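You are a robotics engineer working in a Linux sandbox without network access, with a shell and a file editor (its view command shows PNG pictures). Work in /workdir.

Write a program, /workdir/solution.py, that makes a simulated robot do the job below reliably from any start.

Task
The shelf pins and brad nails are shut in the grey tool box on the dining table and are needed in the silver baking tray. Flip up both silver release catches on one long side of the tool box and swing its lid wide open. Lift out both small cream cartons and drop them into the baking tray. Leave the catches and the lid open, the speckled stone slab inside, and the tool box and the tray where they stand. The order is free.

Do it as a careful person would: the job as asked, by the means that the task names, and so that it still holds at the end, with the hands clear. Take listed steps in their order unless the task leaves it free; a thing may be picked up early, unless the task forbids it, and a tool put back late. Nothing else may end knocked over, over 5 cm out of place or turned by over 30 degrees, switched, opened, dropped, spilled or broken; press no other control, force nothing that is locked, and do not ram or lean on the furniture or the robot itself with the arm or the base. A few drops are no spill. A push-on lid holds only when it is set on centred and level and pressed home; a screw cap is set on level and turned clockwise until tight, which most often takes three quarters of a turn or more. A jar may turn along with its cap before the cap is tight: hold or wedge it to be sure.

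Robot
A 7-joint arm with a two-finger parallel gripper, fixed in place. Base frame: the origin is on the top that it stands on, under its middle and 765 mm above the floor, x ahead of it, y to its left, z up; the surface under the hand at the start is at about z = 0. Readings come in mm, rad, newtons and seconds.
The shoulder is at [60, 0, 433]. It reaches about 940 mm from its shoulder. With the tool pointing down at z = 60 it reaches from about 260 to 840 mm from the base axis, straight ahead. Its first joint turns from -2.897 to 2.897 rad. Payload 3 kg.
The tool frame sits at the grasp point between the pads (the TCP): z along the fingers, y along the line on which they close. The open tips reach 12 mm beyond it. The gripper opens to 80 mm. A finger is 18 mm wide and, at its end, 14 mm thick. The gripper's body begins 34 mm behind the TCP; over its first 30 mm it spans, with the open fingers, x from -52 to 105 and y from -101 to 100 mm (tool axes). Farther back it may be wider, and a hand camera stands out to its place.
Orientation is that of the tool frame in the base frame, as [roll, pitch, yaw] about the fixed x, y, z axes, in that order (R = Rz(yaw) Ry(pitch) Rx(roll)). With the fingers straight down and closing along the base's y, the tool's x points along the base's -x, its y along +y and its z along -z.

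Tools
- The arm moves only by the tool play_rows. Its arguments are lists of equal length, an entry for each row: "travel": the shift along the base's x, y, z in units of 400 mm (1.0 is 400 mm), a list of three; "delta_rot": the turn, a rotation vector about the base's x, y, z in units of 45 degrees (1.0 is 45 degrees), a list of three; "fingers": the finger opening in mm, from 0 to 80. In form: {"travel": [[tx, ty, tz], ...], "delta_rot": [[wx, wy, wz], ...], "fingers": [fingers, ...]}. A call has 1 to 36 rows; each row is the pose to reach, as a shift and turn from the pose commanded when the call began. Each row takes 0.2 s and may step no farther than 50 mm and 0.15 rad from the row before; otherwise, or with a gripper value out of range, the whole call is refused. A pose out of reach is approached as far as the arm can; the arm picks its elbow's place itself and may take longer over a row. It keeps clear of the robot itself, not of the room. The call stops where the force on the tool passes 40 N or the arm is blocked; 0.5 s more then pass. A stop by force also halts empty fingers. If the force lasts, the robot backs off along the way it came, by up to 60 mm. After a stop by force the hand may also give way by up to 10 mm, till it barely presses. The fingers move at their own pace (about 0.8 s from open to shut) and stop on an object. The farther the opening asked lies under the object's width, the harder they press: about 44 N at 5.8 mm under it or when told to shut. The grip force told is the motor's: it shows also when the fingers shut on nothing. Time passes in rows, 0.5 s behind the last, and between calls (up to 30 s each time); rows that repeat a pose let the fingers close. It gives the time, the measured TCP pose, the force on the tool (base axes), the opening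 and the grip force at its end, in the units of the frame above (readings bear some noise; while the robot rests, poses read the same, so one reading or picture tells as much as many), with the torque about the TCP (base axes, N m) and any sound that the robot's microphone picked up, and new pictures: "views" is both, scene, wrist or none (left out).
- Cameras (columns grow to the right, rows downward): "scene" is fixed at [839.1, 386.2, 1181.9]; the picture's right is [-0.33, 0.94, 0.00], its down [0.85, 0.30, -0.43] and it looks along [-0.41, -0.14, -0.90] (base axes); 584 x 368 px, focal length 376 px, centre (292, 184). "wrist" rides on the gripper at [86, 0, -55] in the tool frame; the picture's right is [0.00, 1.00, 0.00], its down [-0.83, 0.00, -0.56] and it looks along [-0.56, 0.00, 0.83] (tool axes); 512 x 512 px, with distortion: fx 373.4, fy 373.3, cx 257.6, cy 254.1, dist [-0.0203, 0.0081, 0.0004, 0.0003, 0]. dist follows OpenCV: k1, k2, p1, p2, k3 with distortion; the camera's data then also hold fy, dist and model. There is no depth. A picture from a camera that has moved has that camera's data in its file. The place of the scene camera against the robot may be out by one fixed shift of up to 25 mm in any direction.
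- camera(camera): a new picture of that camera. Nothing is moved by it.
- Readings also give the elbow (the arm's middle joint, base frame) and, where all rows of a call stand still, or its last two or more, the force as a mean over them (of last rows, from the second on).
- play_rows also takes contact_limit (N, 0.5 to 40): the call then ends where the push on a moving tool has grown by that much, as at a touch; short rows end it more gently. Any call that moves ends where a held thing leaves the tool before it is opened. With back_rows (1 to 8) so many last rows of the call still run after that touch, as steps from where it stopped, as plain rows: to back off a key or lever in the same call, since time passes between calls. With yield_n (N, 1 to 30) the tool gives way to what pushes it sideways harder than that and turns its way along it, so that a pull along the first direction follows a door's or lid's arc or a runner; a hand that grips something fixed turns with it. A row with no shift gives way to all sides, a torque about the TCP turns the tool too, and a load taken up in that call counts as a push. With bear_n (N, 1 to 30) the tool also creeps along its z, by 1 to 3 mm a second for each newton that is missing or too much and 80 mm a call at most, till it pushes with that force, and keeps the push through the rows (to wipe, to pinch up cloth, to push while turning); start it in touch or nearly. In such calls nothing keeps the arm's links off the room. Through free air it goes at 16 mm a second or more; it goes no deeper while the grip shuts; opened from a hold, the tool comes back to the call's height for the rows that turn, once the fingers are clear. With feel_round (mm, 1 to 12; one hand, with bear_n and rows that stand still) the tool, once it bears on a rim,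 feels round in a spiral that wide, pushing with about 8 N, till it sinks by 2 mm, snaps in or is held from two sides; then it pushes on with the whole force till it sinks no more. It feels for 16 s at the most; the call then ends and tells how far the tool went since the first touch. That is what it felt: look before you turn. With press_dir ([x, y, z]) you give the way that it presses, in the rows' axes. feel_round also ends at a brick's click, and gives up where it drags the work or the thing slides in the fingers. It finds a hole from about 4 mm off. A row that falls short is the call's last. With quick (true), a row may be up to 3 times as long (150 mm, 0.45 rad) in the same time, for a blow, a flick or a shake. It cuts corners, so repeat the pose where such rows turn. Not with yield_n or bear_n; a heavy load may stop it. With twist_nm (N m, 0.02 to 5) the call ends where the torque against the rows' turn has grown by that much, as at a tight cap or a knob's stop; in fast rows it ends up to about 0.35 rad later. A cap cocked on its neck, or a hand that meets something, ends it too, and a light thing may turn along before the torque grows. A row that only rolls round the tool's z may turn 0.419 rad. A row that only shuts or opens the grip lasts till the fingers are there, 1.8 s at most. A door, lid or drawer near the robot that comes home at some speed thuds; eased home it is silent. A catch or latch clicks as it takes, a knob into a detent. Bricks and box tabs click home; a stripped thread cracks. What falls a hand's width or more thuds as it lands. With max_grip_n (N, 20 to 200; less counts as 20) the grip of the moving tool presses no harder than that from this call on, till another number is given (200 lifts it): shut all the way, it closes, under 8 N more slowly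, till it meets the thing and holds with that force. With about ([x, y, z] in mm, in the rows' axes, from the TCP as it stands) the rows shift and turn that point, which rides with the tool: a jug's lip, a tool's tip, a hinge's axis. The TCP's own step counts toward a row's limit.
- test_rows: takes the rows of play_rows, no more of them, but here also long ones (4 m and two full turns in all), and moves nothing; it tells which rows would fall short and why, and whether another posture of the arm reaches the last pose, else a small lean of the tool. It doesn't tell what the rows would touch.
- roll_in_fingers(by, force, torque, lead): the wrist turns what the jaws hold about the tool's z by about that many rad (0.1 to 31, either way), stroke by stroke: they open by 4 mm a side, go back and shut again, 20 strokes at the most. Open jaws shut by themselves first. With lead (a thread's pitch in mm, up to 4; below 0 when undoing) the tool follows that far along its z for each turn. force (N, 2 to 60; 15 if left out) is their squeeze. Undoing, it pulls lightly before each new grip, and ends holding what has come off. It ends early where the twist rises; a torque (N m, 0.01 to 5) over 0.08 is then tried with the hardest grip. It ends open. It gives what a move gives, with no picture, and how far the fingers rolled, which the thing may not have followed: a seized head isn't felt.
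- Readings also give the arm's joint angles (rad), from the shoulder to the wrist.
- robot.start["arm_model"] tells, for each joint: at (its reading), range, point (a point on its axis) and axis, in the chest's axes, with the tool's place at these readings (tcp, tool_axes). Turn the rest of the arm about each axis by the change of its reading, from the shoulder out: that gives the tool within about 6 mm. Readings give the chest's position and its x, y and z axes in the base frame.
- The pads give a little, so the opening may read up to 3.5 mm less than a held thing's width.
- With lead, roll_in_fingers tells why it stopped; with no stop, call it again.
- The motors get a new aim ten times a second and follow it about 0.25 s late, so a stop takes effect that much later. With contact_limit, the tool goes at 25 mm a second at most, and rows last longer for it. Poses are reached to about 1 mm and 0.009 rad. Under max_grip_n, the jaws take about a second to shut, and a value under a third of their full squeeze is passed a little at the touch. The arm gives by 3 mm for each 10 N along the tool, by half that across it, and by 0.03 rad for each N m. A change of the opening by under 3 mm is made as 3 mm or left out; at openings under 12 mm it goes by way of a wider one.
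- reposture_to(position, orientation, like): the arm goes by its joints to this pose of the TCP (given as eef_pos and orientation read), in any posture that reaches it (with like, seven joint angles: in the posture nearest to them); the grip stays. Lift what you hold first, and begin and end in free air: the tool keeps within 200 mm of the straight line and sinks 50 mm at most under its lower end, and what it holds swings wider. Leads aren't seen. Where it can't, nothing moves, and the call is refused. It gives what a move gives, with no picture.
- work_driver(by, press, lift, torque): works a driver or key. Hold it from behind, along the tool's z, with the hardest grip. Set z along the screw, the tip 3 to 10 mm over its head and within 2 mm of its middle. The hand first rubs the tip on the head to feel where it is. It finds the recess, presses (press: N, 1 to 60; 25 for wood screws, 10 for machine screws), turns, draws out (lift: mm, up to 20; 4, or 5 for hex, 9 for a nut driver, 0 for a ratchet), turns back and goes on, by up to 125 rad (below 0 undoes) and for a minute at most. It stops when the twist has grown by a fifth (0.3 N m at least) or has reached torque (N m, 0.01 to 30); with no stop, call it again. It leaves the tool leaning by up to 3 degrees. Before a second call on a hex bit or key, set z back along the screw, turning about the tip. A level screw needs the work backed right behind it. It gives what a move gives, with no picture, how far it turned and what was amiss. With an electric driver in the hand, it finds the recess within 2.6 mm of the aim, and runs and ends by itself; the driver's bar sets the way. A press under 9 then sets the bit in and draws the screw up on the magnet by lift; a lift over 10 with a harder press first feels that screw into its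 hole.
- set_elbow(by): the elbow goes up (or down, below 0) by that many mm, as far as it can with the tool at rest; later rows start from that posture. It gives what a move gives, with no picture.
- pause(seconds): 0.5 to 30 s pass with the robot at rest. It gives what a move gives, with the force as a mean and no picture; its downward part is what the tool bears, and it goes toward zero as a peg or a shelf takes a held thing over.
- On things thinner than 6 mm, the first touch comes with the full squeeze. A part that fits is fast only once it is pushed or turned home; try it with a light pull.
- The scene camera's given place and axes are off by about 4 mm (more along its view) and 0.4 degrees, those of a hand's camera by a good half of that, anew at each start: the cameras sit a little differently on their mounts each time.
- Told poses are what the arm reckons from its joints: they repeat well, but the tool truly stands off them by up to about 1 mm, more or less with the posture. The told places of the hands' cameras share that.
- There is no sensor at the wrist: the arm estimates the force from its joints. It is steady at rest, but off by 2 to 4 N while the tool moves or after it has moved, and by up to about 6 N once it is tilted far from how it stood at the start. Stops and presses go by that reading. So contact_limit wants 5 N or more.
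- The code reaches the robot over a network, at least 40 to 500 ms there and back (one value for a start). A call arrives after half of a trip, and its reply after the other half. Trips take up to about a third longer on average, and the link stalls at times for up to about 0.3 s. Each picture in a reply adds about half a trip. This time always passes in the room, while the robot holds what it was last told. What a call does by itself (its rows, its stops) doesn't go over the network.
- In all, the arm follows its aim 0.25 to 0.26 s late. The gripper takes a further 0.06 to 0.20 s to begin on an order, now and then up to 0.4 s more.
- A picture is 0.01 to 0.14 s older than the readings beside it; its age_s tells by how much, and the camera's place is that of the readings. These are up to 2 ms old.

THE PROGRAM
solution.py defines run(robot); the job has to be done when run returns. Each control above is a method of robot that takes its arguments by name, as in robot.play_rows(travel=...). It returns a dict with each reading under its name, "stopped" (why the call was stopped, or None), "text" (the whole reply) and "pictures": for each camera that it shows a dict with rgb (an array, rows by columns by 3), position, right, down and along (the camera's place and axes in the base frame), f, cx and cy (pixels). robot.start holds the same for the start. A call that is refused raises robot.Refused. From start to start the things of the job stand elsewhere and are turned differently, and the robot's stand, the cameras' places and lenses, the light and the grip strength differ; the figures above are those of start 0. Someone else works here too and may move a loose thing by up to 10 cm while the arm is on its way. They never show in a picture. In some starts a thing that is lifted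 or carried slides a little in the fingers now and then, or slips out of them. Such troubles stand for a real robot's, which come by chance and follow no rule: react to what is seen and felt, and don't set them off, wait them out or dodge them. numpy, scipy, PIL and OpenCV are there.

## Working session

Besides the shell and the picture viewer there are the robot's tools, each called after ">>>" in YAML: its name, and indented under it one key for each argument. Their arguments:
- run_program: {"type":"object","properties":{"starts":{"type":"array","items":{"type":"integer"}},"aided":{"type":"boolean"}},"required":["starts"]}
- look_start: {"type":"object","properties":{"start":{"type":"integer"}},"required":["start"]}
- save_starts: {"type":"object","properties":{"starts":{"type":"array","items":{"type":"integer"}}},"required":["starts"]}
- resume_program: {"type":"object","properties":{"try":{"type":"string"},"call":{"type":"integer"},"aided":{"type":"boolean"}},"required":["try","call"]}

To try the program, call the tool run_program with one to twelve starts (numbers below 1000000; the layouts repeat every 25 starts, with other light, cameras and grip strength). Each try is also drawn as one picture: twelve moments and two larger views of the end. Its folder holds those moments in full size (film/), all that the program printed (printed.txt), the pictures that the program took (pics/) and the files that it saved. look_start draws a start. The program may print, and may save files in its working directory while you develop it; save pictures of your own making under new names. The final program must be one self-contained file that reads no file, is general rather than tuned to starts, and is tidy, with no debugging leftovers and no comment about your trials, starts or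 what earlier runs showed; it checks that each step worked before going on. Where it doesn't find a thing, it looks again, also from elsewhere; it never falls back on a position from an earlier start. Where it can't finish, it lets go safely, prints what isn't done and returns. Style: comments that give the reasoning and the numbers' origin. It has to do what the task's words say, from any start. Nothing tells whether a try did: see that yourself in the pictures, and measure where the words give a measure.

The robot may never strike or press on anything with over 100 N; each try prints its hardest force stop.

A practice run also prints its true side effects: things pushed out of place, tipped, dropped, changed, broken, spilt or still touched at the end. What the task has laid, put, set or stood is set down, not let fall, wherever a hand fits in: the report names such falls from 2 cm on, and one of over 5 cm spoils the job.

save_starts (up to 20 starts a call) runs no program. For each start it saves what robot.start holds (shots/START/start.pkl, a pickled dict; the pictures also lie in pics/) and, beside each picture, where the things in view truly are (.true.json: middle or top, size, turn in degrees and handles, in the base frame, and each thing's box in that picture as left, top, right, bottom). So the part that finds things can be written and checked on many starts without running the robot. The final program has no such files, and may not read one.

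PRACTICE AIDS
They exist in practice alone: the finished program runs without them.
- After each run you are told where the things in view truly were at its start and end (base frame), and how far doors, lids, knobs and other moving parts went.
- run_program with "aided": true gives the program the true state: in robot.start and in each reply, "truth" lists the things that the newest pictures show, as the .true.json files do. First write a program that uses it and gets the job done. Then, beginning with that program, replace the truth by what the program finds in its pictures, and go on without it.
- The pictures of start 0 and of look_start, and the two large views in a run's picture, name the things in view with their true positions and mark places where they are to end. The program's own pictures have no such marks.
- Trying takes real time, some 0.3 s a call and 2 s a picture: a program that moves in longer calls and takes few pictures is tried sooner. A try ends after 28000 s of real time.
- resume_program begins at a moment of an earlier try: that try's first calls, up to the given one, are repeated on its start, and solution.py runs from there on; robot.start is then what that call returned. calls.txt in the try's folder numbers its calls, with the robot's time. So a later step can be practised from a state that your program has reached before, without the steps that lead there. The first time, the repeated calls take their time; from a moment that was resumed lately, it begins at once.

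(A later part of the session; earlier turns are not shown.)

View /workdir/v/scenes0.png

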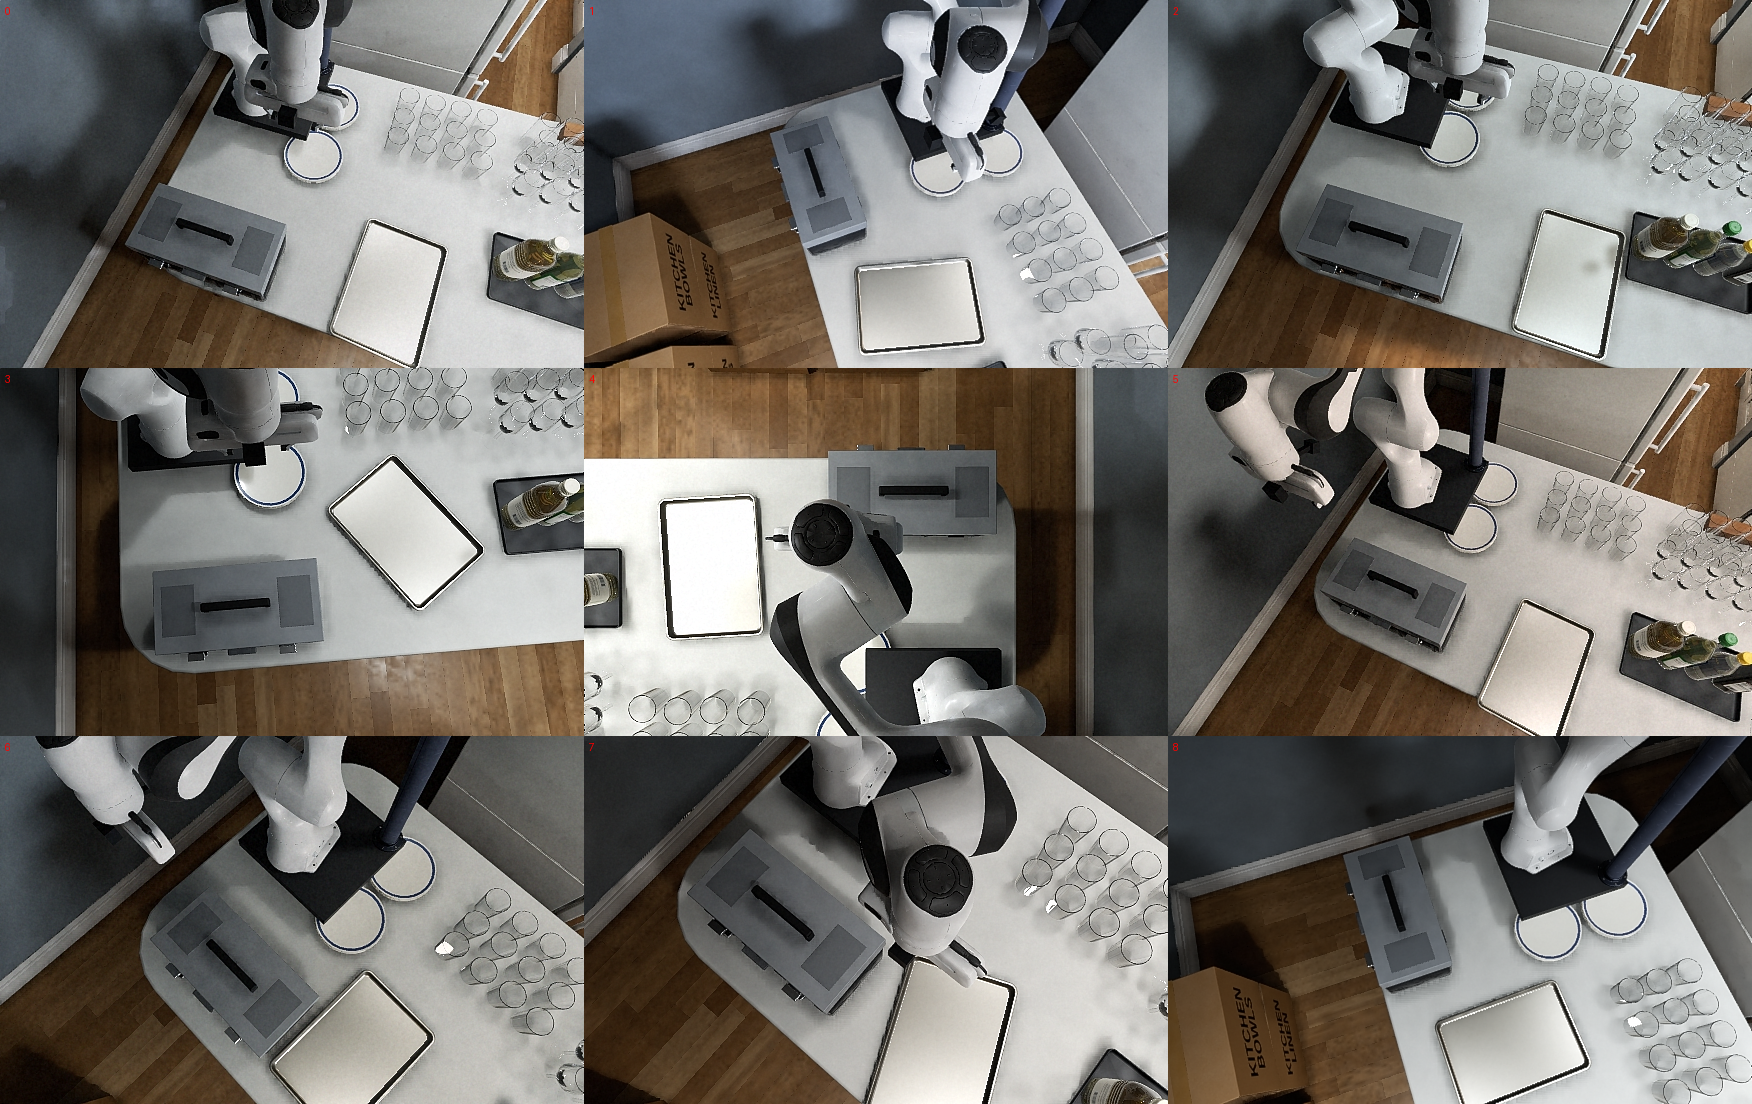

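View /workdir/v/scenes1.png

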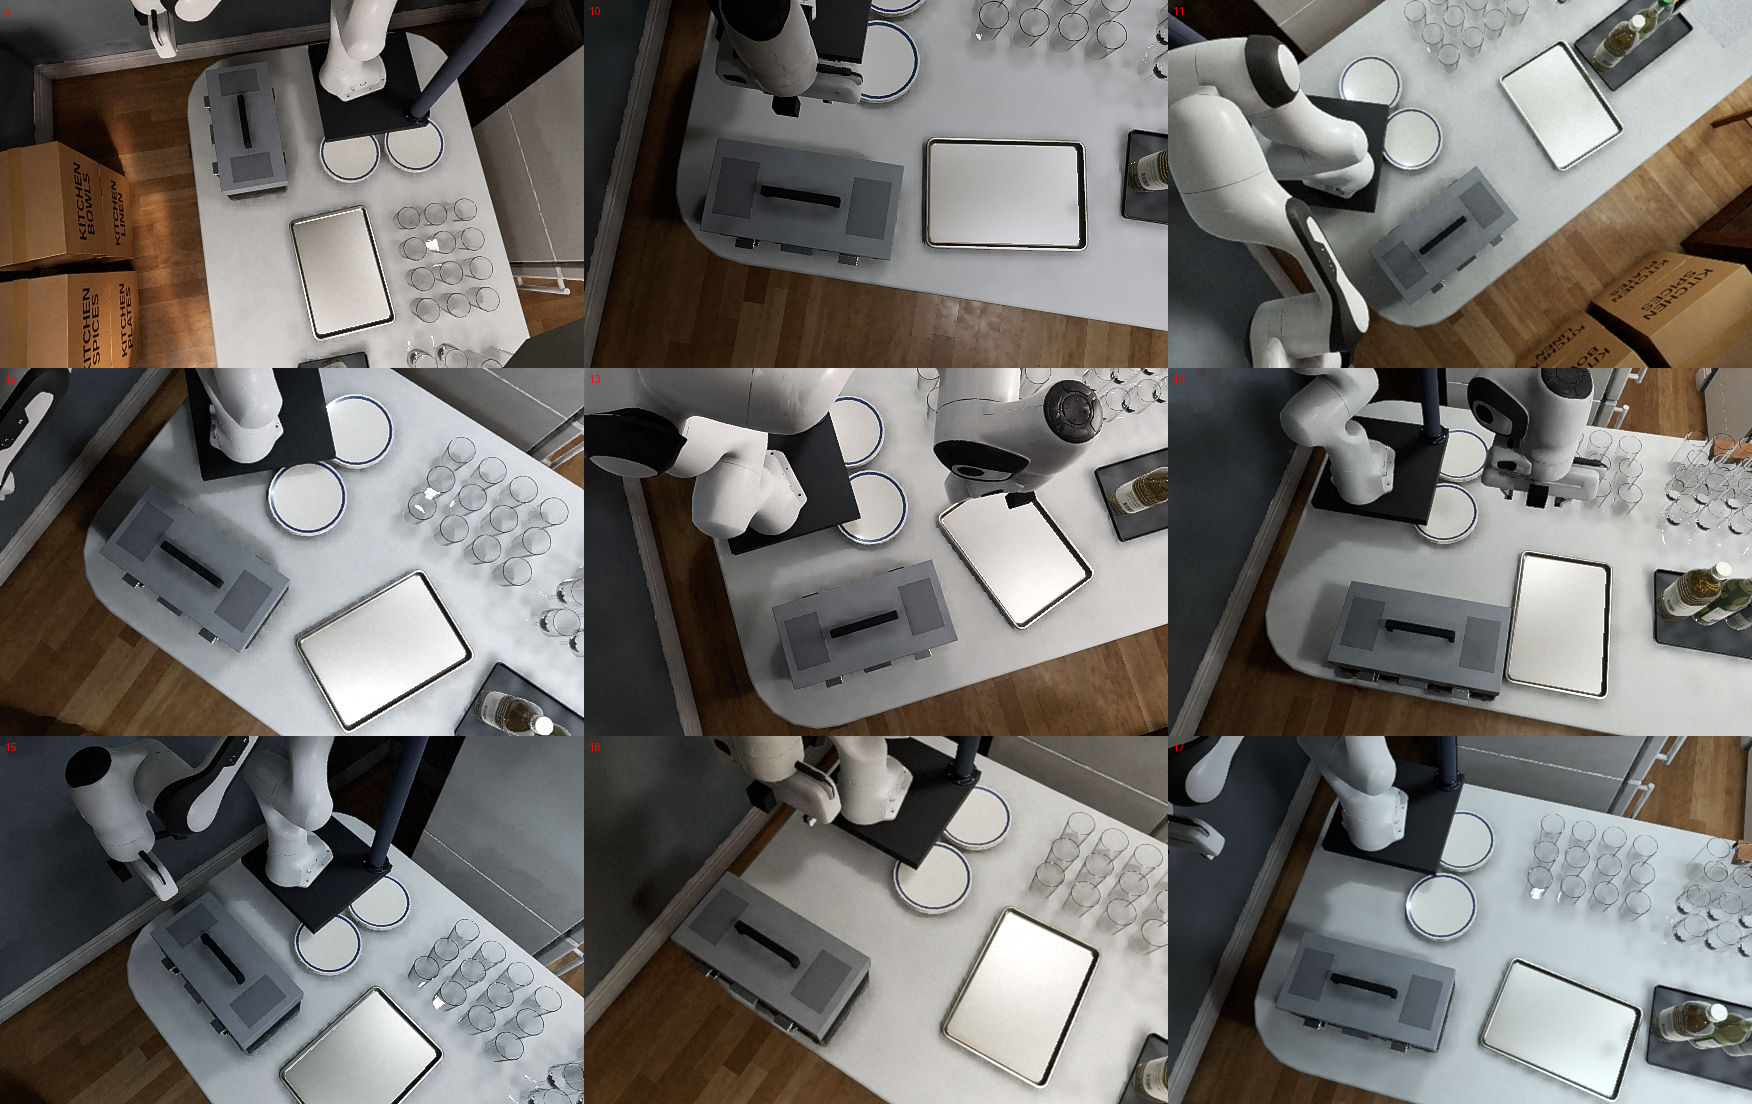

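View /workdir/v/scenes2.png

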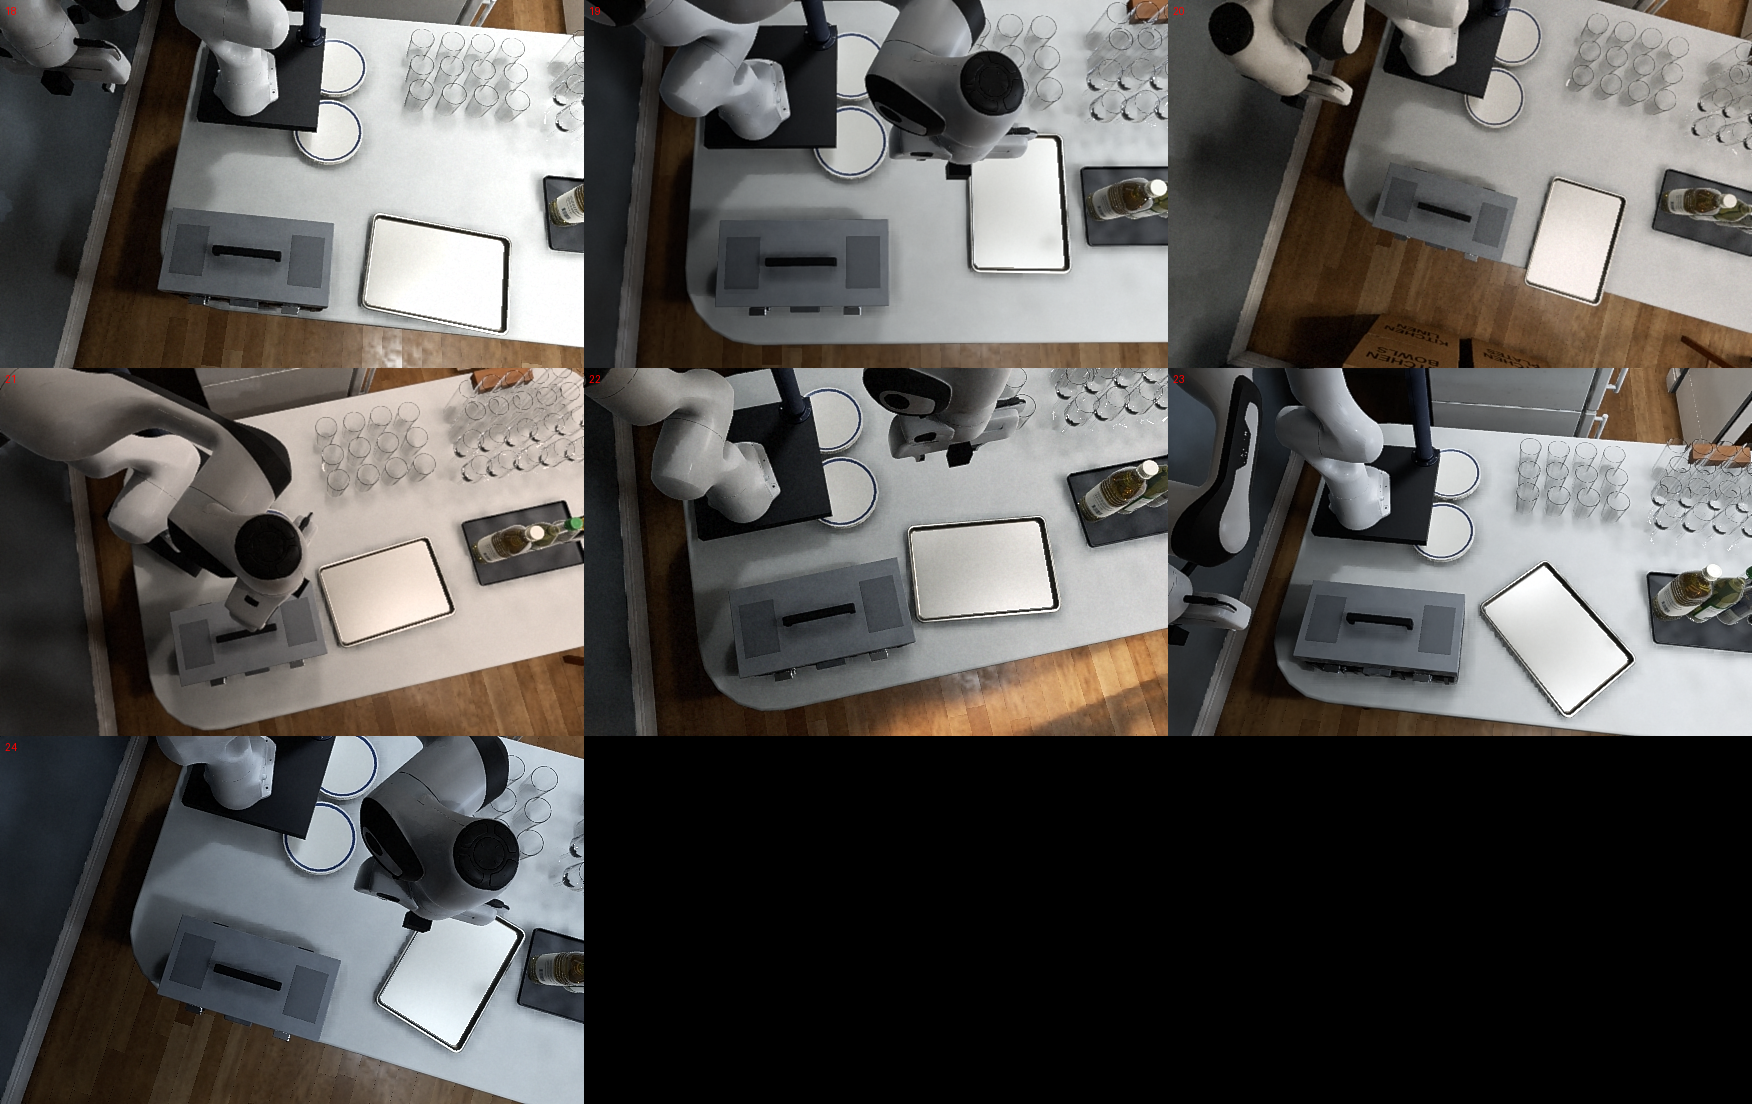

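```bash
cd /workdir && python3 -c "
import pickle,json,numpy as np
for s in range(25):
    d=pickle.load(open(f'shots/{s}/start.pkl','rb'))
    T={}
    for c in ('scene','wrist'):
        for t in json.load(open(f'shots/{s}/pics/000_{c}.true.json'))['things']: T[t['name']]=t
    l=T['tool box lid']; tr=T.get('baking tray')
    print(s,'lid',l['centre'],'ax',l['axis'],'piv',l['pivot'],'tray',tr and (tr['centre'],tr['size'],tr['yaw']),[k for k in T if 'tool box ' not in k and k!='baking tray'],'eef',d['eef_pos'])
"
```

```text
0 lid [592.0, 65.0, 170.0] ax [0.0, -1.0, 0.0] piv [488.0, 65.0, 125.0] tray ([526.0, 611.0, 9.0], [390.0, 270.0, 18.0], -4.0) [] eef [377.3, 246.1, 518.4]
1 lid [492.0, 198.0, 170.0] ax [0.0, -1.0, 0.0] piv [388.0, 198.0, 125.0] tray ([316.0, 657.0, 9.0], [390.0, 270.0, 18.0], 164.0) [] eef [212.4, 419.1, 557.2]
2 lid [492.0, 198.0, 170.0] ax [0.0, -1.0, 0.0] piv [388.0, 198.0, 125.0] tray ([410.0, 737.0, 9.0], [390.0, 270.0, 18.0], -2.0) [] eef [231.0, 335.1, 525.9]
3 lid [551.0, 150.0, 170.0] ax [0.0, -1.0, 0.0] piv [447.0, 150.0, 125.0] tray ([365.0, 619.0, 9.0], [390.0, 270.0, 18.0], 36.0) [] eef [315.9, 244.0, 558.6]
4 lid [542.0, 101.0, 170.0] ax [0.0, -1.0, 0.0] piv [438.0, 101.0, 125.0] tray ([357.0, 641.0, 9.0], [390.0, 270.0, 18.0], -177.0) [] eef [420.2, 242.6, 494.1]
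5 lid [438.0, 150.0, 170.0] ax [0.0, -1.0, 0.0] piv [334.0, 150.0, 125.0] tray ([445.0, 648.0, 9.0], [390.0, 270.0, 18.0], -3.0) [] eef [411.4, -45.2, 511.6]
6 lid [413.0, 150.0, 170.0] ax [0.0, -1.0, 0.0] piv [309.0, 150.0, 125.0] tray ([333.0, 510.0, 9.0], [390.0, 270.0, 18.0], 178.0) [] eef [372.4, -84.7, 497.2]
7 lid [412.0, 150.0, 170.0] ax [0.0, -1.0, 0.0] piv [308.0, 150.0, 125.0] tray ([393.0, 594.0, 9.0], [390.0, 270.0, 18.0], 22.0) [] eef [338.0, 427.5, 475.1]
8 lid [492.0, 88.0, 170.0] ax [0.0, -1.0, 0.0] piv [388.0, 88.0, 125.0] tray ([296.0, 539.0, 9.0], [390.0, 270.0, 18.0], 1.0) [] eef [343.9, -175.0, 568.1]
9 lid [399.0, 150.0, 170.0] ax [0.0, -1.0, 0.0] piv [295.0, 150.0, 125.0] tray ([170.0, 635.0, 9.0], [390.0, 270.0, 18.0], -87.0) [] eef [517.8, 10.4, 485.3]
10 lid [497.0, 150.0, 170.0] ax [0.0, -1.0, 0.0] piv [393.0, 150.0, 125.0] tray ([395.0, 607.0, 9.0], [390.0, 270.0, 18.0], -83.0) ['tool box'] eef [357.6, 161.1, 469.4]
11 lid [378.0, -165.0, 170.0] ax [-0.71, -0.71, 0.0] piv [304.0, -92.0, 125.0] tray ([712.0, 310.0, 9.0], [390.0, 270.0, 18.0], -50.0) [] eef [189.8, -401.3, 466.4]
12 lid [382.0, -170.0, 170.0] ax [-0.71, -0.71, 0.0] piv [308.0, -96.0, 125.0] tray ([650.0, 251.0, 9.0], [390.0, 270.0, 18.0], 109.0) [] eef [249.4, -483.3, 480.5]
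13 lid [414.0, 150.0, 170.0] ax [0.0, -1.0, 0.0] piv [310.0, 150.0, 125.0] tray ([335.0, 604.0, 9.0], [390.0, 270.0, 18.0], 19.0) [] eef [243.6, 442.9, 520.9]
14 lid [492.0, 285.0, 170.0] ax [0.0, -1.0, 0.0] piv [388.0, 285.0, 125.0] tray ([341.0, 634.0, 9.0], [390.0, 270.0, 18.0], 180.0) [] eef [275.7, 479.9, 486.8]
15 lid [417.0, 150.0, 170.0] ax [0.0, -1.0, 0.0] piv [313.0, 150.0, 125.0] tray ([294.0, 569.0, 9.0], [390.0, 270.0, 18.0], 179.0) [] eef [454.1, 21.4, 475.2]
16 lid [542.0, 67.0, 170.0] ax [0.0, -1.0, 0.0] piv [438.0, 67.0, 125.0] tray ([264.0, 595.0, 9.0], [390.0, 270.0, 18.0], 3.0) [] eef [395.8, 81.2, 545.3]
17 lid [527.0, 150.0, 170.0] ax [0.0, -1.0, 0.0] piv [423.0, 150.0, 125.0] tray ([470.0, 658.0, 9.0], [390.0, 270.0, 18.0], -99.0) [] eef [404.7, -179.5, 523.9]
18 lid [542.0, 77.0, 170.0] ax [0.0, -1.0, 0.0] piv [438.0, 77.0, 125.0] tray ([503.0, 578.0, 9.0], [390.0, 270.0, 18.0], -95.0) [] eef [335.6, -212.0, 560.6]
19 lid [454.0, 150.0, 170.0] ax [0.0, -1.0, 0.0] piv [350.0, 150.0, 125.0] tray ([285.0, 710.0, 9.0], [390.0, 270.0, 18.0], 179.0) [] eef [293.3, 442.0, 549.6]
20 lid [542.0, 199.0, 170.0] ax [0.0, -1.0, 0.0] piv [438.0, 199.0, 125.0] tray ([516.0, 649.0, 9.0], [390.0, 270.0, 18.0], -1.0) [] eef [357.4, -138.7, 487.7]
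21 lid [383.0, -171.0, 170.0] ax [-0.71, -0.71, 0.0] piv [310.0, -98.0, 125.0] tray ([668.0, 165.0, 9.0], [390.0, 270.0, 18.0], 49.0) [] eef [401.2, -26.2, 557.2]
22 lid [416.0, 150.0, 170.0] ax [0.0, -1.0, 0.0] piv [312.0, 150.0, 125.0] tray ([354.0, 585.0, 9.0], [390.0, 270.0, 18.0], 83.0) [] eef [218.5, 440.9, 503.3]
23 lid [432.0, 150.0, 170.0] ax [0.0, -1.0, 0.0] piv [328.0, 150.0, 125.0] tray ([359.0, 613.0, 9.0], [390.0, 270.0, 18.0], 42.0) [] eef [551.4, -75.3, 516.7]
24 lid [542.0, 188.0, 170.0] ax [0.0, -1.0, 0.0] piv [438.0, 188.0, 125.0] tray ([363.0, 694.0, 9.0], [390.0, 270.0, 18.0], -16.0) [] eef [342.3, 439.5, 559.7]
```

```bash
mkdir -p /workdir/dev && cd /workdir && cat > dev/base.py <<'EOF'
import numpy as np, cv2, pickle
from scipy.spatial.transform import Rotation as Rot

def unit(v):
    v=np.asarray(v,float); return v/np.linalg.norm(v)

class Arm:
    def __init__(s, robot):
        s.r=robot; s.last=robot.start; s.fingers=float(np.clip(robot.start['finger_gap'],0,80)); s.log=[]
    @property
    def p(s): return np.array(s.last['eef_pos'],float)
    @property
    def R(s): return Rot.from_euler('xyz',s.last['orientation']).as_matrix()
    def path(s, poses, fingers=None, step=45., rstep=0.14, hold=0, views=None, **kw):
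        if fingers is not None: s.fingers=fingers
        rows=[]; p,R=s.p,s.R
        for q,Q in poses:
            q=np.asarray(q,float)
            w=Rot.from_matrix(Q@R.T).as_rotvec()
            n=max(1,int(np.ceil(max(np.linalg.norm(q-p)/step,np.linalg.norm(w)/rstep))))
            for i in range(1,n+1):
                rows.append((p+(q-p)*i/n, Rot.from_rotvec(w*i/n).as_matrix()@R))
            p,R=q,Q
        rows+= [rows[-1]]*hold
        while rows:
            ch,rows=rows[:36],rows[36:]
            p0,R0=s.p,s.R
            a=dict(travel=[((q-p0)/400).tolist() for q,_ in ch],
                   delta_rot=[(Rot.from_matrix(Q@R0.T).as_rotvec()/(np.pi/4)).tolist() for _,Q in ch],
                   fingers=[s.fingers]*len(ch),**kw)
            if views and not rows: a['views']=views
            s.last=s.r.play_rows(**a)
            s.log.append(s.last)
            if s.last['stopped']: break
        return s.last
    def go(s,p,R=None,**kw): return s.path([(p,s.R if R is None else R)],**kw)

def tool(z,x):
    z=unit(z); x=np.asarray(x,float); x=unit(x-z*(x@z)); return np.c_[x,np.cross(z,x),z]
def brief(r):
    return f"t={r['t']:.1f} p={r['eef_pos']} F={r['force']} gap={r['finger_gap']} gf={r['finger_force']} q={r['joint angles']} stop={r['stopped']}"
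EOF
cat > dev/e1.py <<'EOF'
def run(robot):
    A=Arm(robot)
    T={t['name']:t for t in robot.start['truth']} if isinstance(robot.start['truth'],list) else robot.start['truth']
    print(T)
    lid=T['tool box lid']; c=np.array(lid['centre']); c[2]=0
    def yawtool(a,tilt=0):
        # camera side points along angle a
        x=np.array([np.cos(a),np.sin(a),0]); z=np.array([0,0,-1.])
        R=tool(z,x)
        return R@Rot.from_euler('y',tilt).as_matrix()
    r=A.go(c+[0,0,400],yawtool(np.pi,np.radians(25)),views='both'); print(r['text'])
    r=A.go(c+[50,0,400],yawtool(np.pi*1.5)); print(brief(r))
    r=A.go(c+[120,-200,260],yawtool(np.pi*1.5),views='wrist'); print(brief(r))
    r=A.go(c+[135,-112,175],yawtool(np.pi*1.5),views='wrist'); print(brief(r))
    r=A.go(c+[170,-130,150],yawtool(np.pi*1.5),views='wrist'); print(brief(r))
    r=A.go(c+[170,-130,300],yawtool(np.pi*1.5)); print(brief(r))
    r=A.go(c+[170,0,300],yawtool(np.pi*2),views='both'); print(brief(r))
    r=A.go(c+[170,0,200],yawtool(np.pi*2),views='wrist'); print(brief(r))
    r=A.go(c+[150,112,140],yawtool(np.pi*2),views='wrist'); print(brief(r))
    r=A.go(c+[150,0,140],yawtool(np.pi*2),views='wrist'); print(brief(r))
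    r=A.go(c+[170,0,300],yawtool(np.pi*2)); print(brief(r))
    pickle.dump(A.log,open('log.pkl','wb'))
EOF
cat dev/base.py dev/e1.py > solution.py
```

```text
(no output)
```

>>> run_program:
  starts: [13]
  aided: true

```text
start 13: the program ran to its end; ended at 24 s after 11 calls; force stops 2, the hardest at 52 N; side effects: none; picture: runs/003_start13/film.png
truly, at the start (base frame, mm): tool box left catch middle [525.0, 38.0, 115.0], turned to 0.0 degrees (shut 0.0, open 100.0); tool box right catch middle [525.0, 262.0, 115.0], turned to 0.0 degrees (shut 0.0, open 100.0); tool box lid middle [414.0, 150.0, 170.0], turned to -0.0 degrees (shut 0.0, open 105.0); baking tray middle [335.0, 604.0, 9.0], turned 19.0 degrees
truly, at the end (base frame, mm): tool box left catch middle [526.0, 38.0, 115.0], turned to 0.0 degrees (shut 0.0, open 100.0); tool box right catch middle [526.0, 262.0, 115.0], turned to 0.0 degrees (shut 0.0, open 100.0); tool box lid middle [415.0, 150.0, 170.0], turned to -0.0 degrees (shut 0.0, open 105.0); baking tray middle [335.0, 604.0, 9.0], turned 19.0 degrees; tool box middle [413.0, 150.0, 62.0], turned 90.0 degrees
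truly, parts that move: tool box left catch turns from 0 (shut) to 100 (open) degrees: 0 at the start, 0 to 0 on the way, 0 at the end; tool box right catch turns from 0 (shut) to 100 (open) degrees: 0 at the start, 0 to 0 on the way, 0 at the end; tool box lid turns from 0 (shut) to 105 (open) degrees: -0 at the start, -0 to -0 on the way, -0 at the end
2.0, 131.0]], 'moves': 'turns', 'axis': [0.0, 1.0, 0.0], 'pivot': [516.0, 262.0, 91.0], 'now': 0.0, 'shut_open': [0.0, 100.0]}, 'tool box lid': {'name': 'tool box lid', 'centre': [414.0, 150.0, 170.0], 'handles': [[522.0, 150.0, 133.0]], 'moves': 'turns', 'axis': [0.0, -1.0, 0.0], 'pivot': [310.0, 150.0, 125.0], 'now': -0.0, 'shut_open': [0.0, 105.0]}, 'baking tray': {'name': 'baking tray', 'centre': [335.0, 604.0, 9.0], 'size': [390.0, 270.0, 18.0], 'yaw': 19.0, 'tilt': 0, 'foot_top_z': [0.0, 18.0]}}
t: 2.6
eef_pos: [413.5, 149.6, 399.7]
orientation: [-3.14, -0.438, -3.138]
force: [1.0, 0.4, 1.0]
torque: [-0.11, 0.28, -0.03]
finger_gap: 80.1
finger_force: 0.1
joint angles: [0.826, -0.229, -0.473, 2.34, 0.056, 1.415, 0.361]
elbow: [87.9, -25.0, 757.1]
joints allow a turn about the tool's z of: [1.745, -5.061]
chest position: [0.1, -0.1, 432.9]
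chest axes: [[1.0, -0.0001, 0.0], [0.0001, 1.0, 0.0], [0.0, 0.0, 1.0]]
t=6.3 p=[464.0, 150.8, 399.6] F=[-0.3, 0.5, 0.2] gap=80.1 gf=0.1 q=[0.988, -0.379, -0.607, 2.485, -0.251, 0.99, -1.016] stop=None
t=8.4 p=[533.6, -50.9, 260.4] F=[0.5, 0.1, -0.2] gap=80.1 gf=0.1 q=[0.894, 0.15, -0.983, 2.466, 0.229, 0.609, -1.84] stop=None
t=10.2 p=[549.1, 31.6, 190.2] F=[1.1, -0.3, 1.5] gap=79.9 gf=0.0 q=[0.85, 0.408, -0.73, 2.377, 0.522, 0.553, -1.876] stop=stopped in row 3: the force on the tool passed its limit at 52 N (the readings are from after the stop); the commanded pose is now the measured one
t=11.6 p=[550.5, 31.1, 190.1] F=[1.0, -0.2, 0.7] gap=80.1 gf=0.2 q=[0.841, 0.41, -0.723, 2.372, 0.527, 0.56, -1.88] stop=stopped in row 2: the force on the tool passed its limit at 40 N (the readings are from after the stop); the commanded pose is now the measured one
t=13.3 p=[583.6, 19.4, 300.5] F=[-1.1, 0.0, 2.1] gap=80.1 gf=0.1 q=[0.939, 0.182, -0.904, 2.295, 0.216, 0.738, -1.689] stop=None
t=16.6 p=[584.4, 150.3, 299.4] F=[0.2, -0.5, -0.3] gap=80.1 gf=0.0 q=[0.867, 0.204, -0.593, 2.218, 0.166, 0.757, -2.981] stop=None
t=18.5 p=[584.4, 150.0, 199.9] F=[-0.3, 1.1, 1.7] gap=80.1 gf=0.1 q=[0.798, 0.431, -0.496, 2.225, 0.375, 0.564, -3.126] stop=None
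t=20.3 p=[563.5, 262.6, 139.6] F=[0.0, 0.2, 1.0] gap=80.1 gf=0.0 q=[0.916, 0.618, -0.403, 2.103, 0.475, 0.513, -2.981] stop=None
t=22.1 p=[563.9, 149.5, 140.5] F=[1.5, 1.6, 0.7] gap=80.1 gf=0.0 q=[0.752, 0.536, -0.407, 2.26, 0.518, 0.429, -3.217] stop=None
t=24.1 p=[583.6, 150.0, 300.7] F=[-0.1, -0.9, 1.1] gap=80.1 gf=0.1 q=[0.895, 0.208, -0.623, 2.215, 0.173, 0.77, -2.986] stop=None
```

```bash
cd /workdir/runs/003_start13 && ls -R . && cat calls.txt && head -c 1500 printed.txt
```

```text
.:
calls.txt
film
film.png
log.pkl
pics
printed.txt
solution.py

./film:
00_0s.png
01_0s.png
02_3s.png
03_3s.png
04_8s.png
05_8s.png
06_17s.png
07_17s.png
08_22s.png
09_22s.png
10_24s.png
11_24s.png

./pics:
000_scene.json
000_scene.png
000_wrist.json
000_wrist.png
001_scene.json
001_scene.png
001_wrist.json
001_wrist.png
003_wrist.json
003_wrist.png
005_wrist.json
005_wrist.png
006_wrist.json
006_wrist.png
008_scene.json
008_scene.png
008_wrist.json
008_wrist.png
009_wrist.json
009_wrist.png
010_wrist.json
010_wrist.png
011_wrist.json
011_wrist.png
1 2.6 s play_rows
2 6.3 s play_rows
3 8.4 s play_rows
4 10.2 s play_rows
5 11.6 s play_rows
6 13.3 s play_rows
7 16.6 s play_rows
8 18.5 s play_rows
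9 20.3 s play_rows
10 22.1 s play_rows
11 24.1 s play_rows
{'tool box left catch': {'name': 'tool box left catch', 'centre': [525.0, 38.0, 115.0], 'handles': [[528.0, 38.0, 131.0]], 'moves': 'turns', 'axis': [0.0, 1.0, 0.0], 'pivot': [516.0, 38.0, 91.0], 'now': 0.0, 'shut_open': [0.0, 100.0]}, 'tool box right catch': {'name': 'tool box right catch', 'centre': [525.0, 262.0, 115.0], 'handles': [[528.0, 262.0, 131.0]], 'moves': 'turns', 'axis': [0.0, 1.0, 0.0], 'pivot': [516.0, 262.0, 91.0], 'now': 0.0, 'shut_open': [0.0, 100.0]}, 'tool box lid': {'name': 'tool box lid', 'centre': [414.0, 150.0, 170.0], 'handles': [[522.0, 150.0, 133.0]], 'moves': 'turns', 'axis': [0.0, -1.0, 0.0], 'pivot': [310.0, 150.0, 125.0], 'now': -0.0, 'shut_open': [0.0, 105.0]}, 'baking tray': {'name': 'baking tray', 'centre': [335.0, 604.0, 9.0], 'size': [390.0, 270.0, 18.0], 'yaw': 19.0, 'tilt': 0, 'foot_top_z': [0.0, 18.0]}}
t: 2.6
eef_pos: [413.5, 149.6, 399.7]
orientation: [-3.14, -0.438, -3.138]
force: [1.0, 0.4, 1.0]
torque: [-0.11, 0.28, -0.03]
finger_gap: 80.1
finger_force: 0.1
joint angles: [0.826, -0.229, -0.473, 2.34, 0.056, 1.415, 0.361]
elbow: [87.9, -25.0, 757.1]
joints allow a turn about the tool's z of: [1.745, -5.061]
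chest position: [0.1, -0.1, 432.9]
chest axes: [[1.0, -0.0001, 0.0], [0.0001, 1.0, 0.0], [0.0, 0.0, 1.0]]
t=6.3 p=[464.0, 150.8, 399.6] F=[-0.3, 0.5, 0.2] gap=80.1 gf=0.1 q=[0.988, -0.379, -0.607, 2.485, -0.251, 0.99, -1.016] stop=None
t=8.4 p=[533.6, -50.9, 260.4] F=[0.5, 0.1, -0.2] gap=80.1 gf=0.1 q=[0.894, 0.15, -0.983, 2.466,
```

View /workdir/runs/003_start13/film.png

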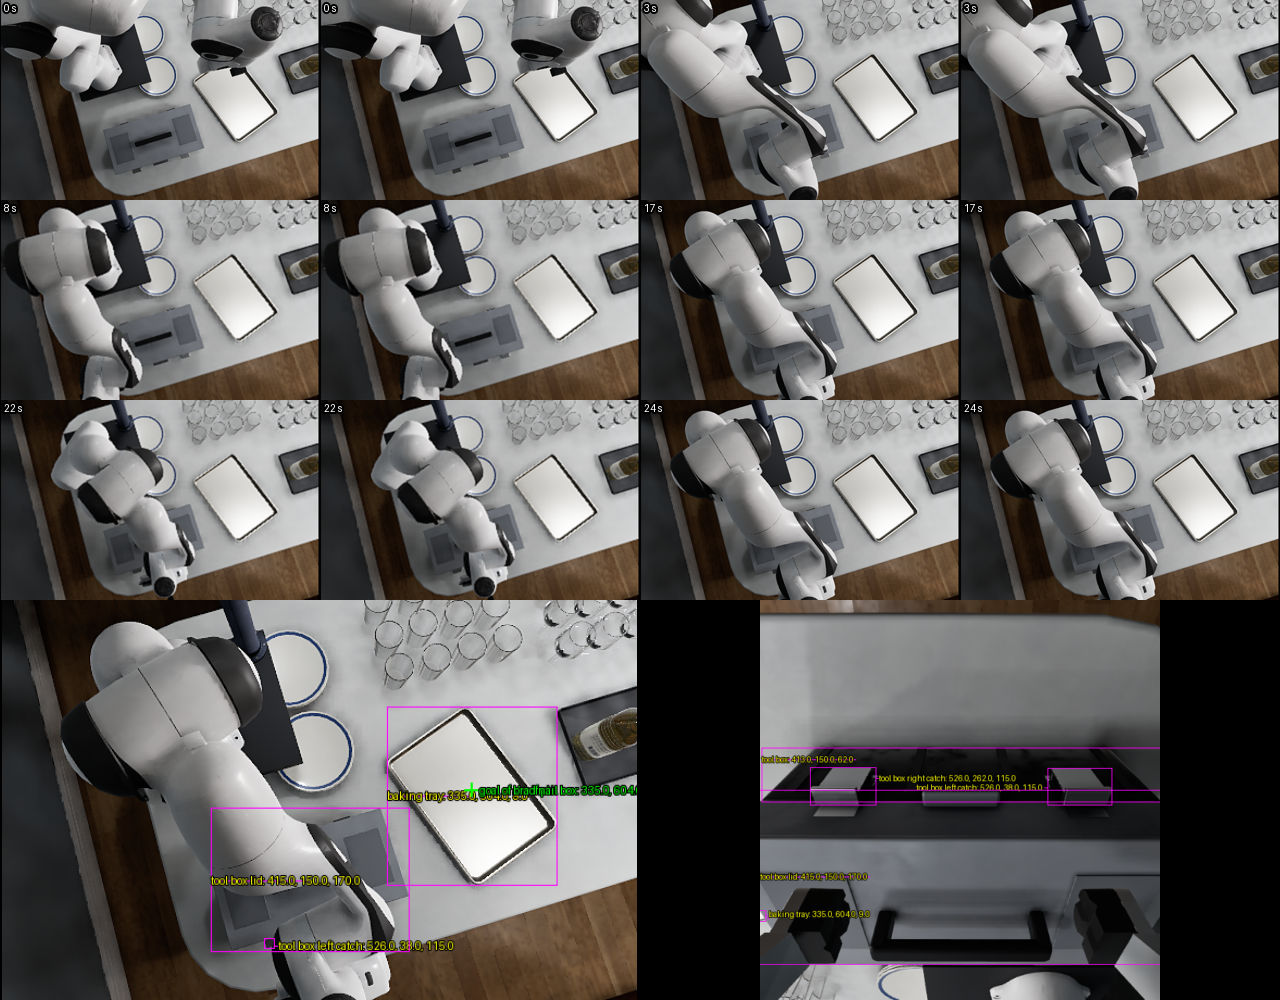

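```bash
cd /workdir && cat > dev/mont.py <<'EOF'
import sys
from PIL import Image,ImageDraw
def mont(files,out,cols=3,scale=1.0,labels=None):
    ims=[Image.open(f).convert('RGB') if isinstance(f,str) else Image.fromarray(f) for f in files]
    w=int(max(i.width for i in ims)*scale);h=int(max(i.height for i in ims)*scale)
    rows=(len(ims)+cols-1)//cols
    W=Image.new('RGB',(w*cols,h*rows))
    for k,im in enumerate(ims):
        im=im.resize((int(im.width*scale),int(im.height*scale)),Image.LANCZOS)
        lab=labels[k] if labels else ('/'.join(files[k].split('/')[-3::2]) if isinstance(files[k],str) else str(k))
        ImageDraw.Draw(im).text((4,4),lab,fill=(255,60,60))
        W.paste(im,((k%cols)*w,(k//cols)*h))
    W.save(out)
if __name__=='__main__':
    mont(sys.argv[4:],sys.argv[1],int(sys.argv[2]),float(sys.argv[3]))
EOF
P=runs/003_start13/pics; python3 dev/mont.py v/m.png 3 1.1 $P/001_wrist.png $P/003_wrist.png $P/005_wrist.png $P/009_wrist.png $P/010_wrist.png $P/011_wrist.png
```

```text
(no output)
```

View /workdir/v/m.png

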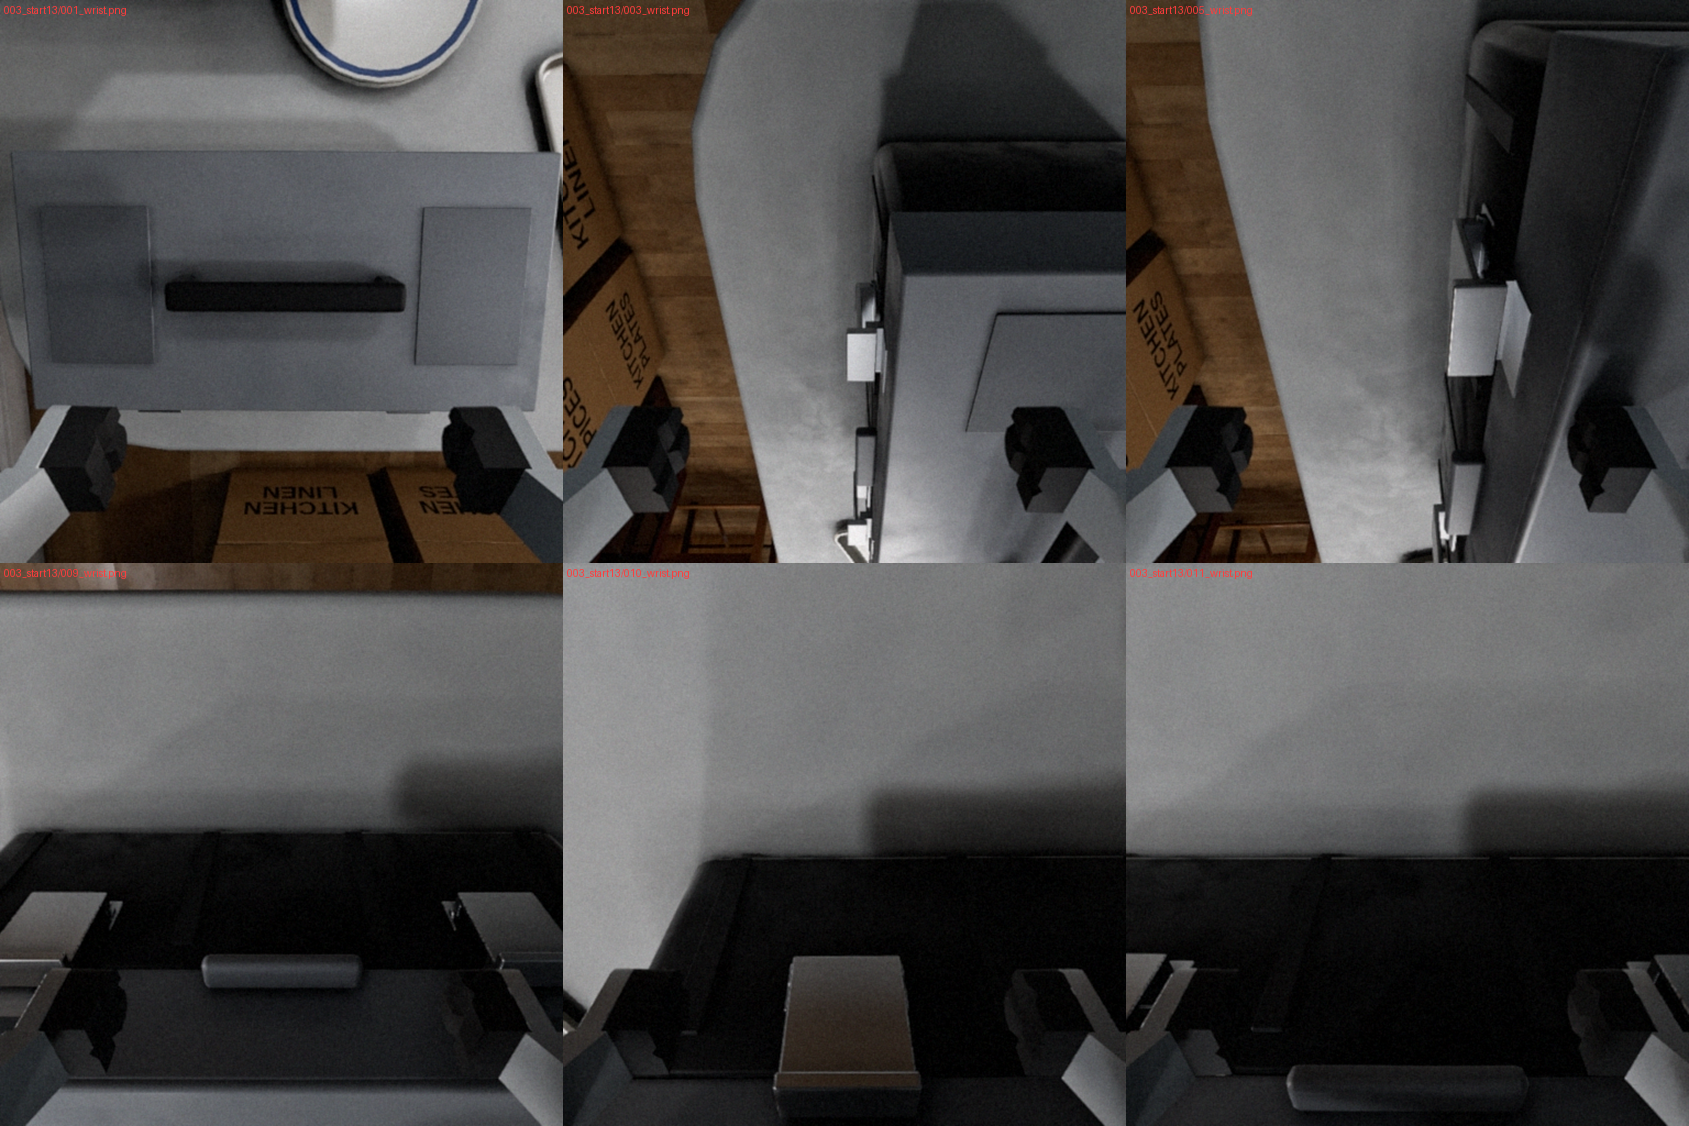

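```bash
cd /workdir && cat > dev/geo.py <<'EOF'
import json, numpy as np, cv2
from PIL import Image, ImageDraw
def load(path):
    c=json.load(open(path.replace('.png','.json')))
    for k in ('position','right','down','along'): c[k]=np.array(c[k],float)
    c['rgb']=np.array(Image.open(path).convert('RGB')); return c
def KD(c):
    K=np.array([[c['f'],0,c['cx']],[0,c.get('fy',c['f']),c['cy']],[0,0,1.]]); D=np.array(c.get('dist',np.zeros(5)),float); return K,D
def proj(c,P):
    P=np.atleast_2d(np.asarray(P,float)); M=np.array([c['right'],c['down'],c['along']]); Q=(P-c['position'])@M.T
    K,D=KD(c); return cv2.projectPoints(Q,np.zeros(3),np.zeros(3),K,D)[0][:,0]
def ray(c,uv):
    K,D=KD(c); n=cv2.undistortPoints(np.array(uv,float).reshape(-1,1,2),K,D)[:,0]
    M=np.array([c['right'],c['down'],c['along']]); d=np.c_[n,np.ones(len(n))]@M
    return d/np.linalg.norm(d,axis=1,keepdims=True)
def plane(c,uv,ax,val):
    d=ray(c,uv); t=(val-c['position'][ax])/d[:,ax]; return c['position']+d*t[:,None]
def tri(obs):
    A=np.zeros((3,3));b=np.zeros(3)
    for c,uv in obs:
        d=ray(c,uv)[0]; M=np.eye(3)-np.outer(d,d); A+=M;b+=M@c['position']
    p=np.linalg.solve(A,b); return p.round(1),[float(np.linalg.norm(proj(c,p)[0]-uv).round(1)) for c,uv in obs]
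def crop(c,x0,y0,x1,y1,s,g=0.55,grid=10):
    im=(255*(c['rgb'][y0:y1,x0:x1]/255.)**g).astype(np.uint8)
    im=Image.fromarray(im).resize(((x1-x0)*s,(y1-y0)*s),Image.BICUBIC); d=ImageDraw.Draw(im)
    for x in range(-(-x0//grid)*grid,x1,grid):
        d.line([((x-x0+.5)*s,0),((x-x0+.5)*s,6)],fill=(255,255,0)); 
        if x%(2*grid)==0: d.text(((x-x0)*s-6,8),str(x),fill=(255,255,0))
    for y in range(-(-y0//grid)*grid,y1,grid):
        d.line([(0,(y-y0+.5)*s),(6,(y-y0+.5)*s)],fill=(255,255,0))
        if y%(2*grid)==0: d.text((8,(y-y0)*s-3),str(y),fill=(255,255,0))
    return np.array(im)
EOF
cat > /tmp/a.py <<'EOF'
import sys; sys.path.insert(0,'dev')
from geo import *; from mont import mont
P='runs/003_start13/pics/'
c3,c5,c8,c10=[load(P+f'{i:03d}_wrist.png') for i in (3,5,8,10)]
mont([crop(c3,230,230,350,370,6),crop(c5,260,180,400,380,4),crop(c8,40,190,200,320,5),crop(c10,170,330,350,512,4)],'v/m.png',2,1,['3','5','8','10'])
EOF
python3 /tmp/a.py
```

```text
(no output)
```

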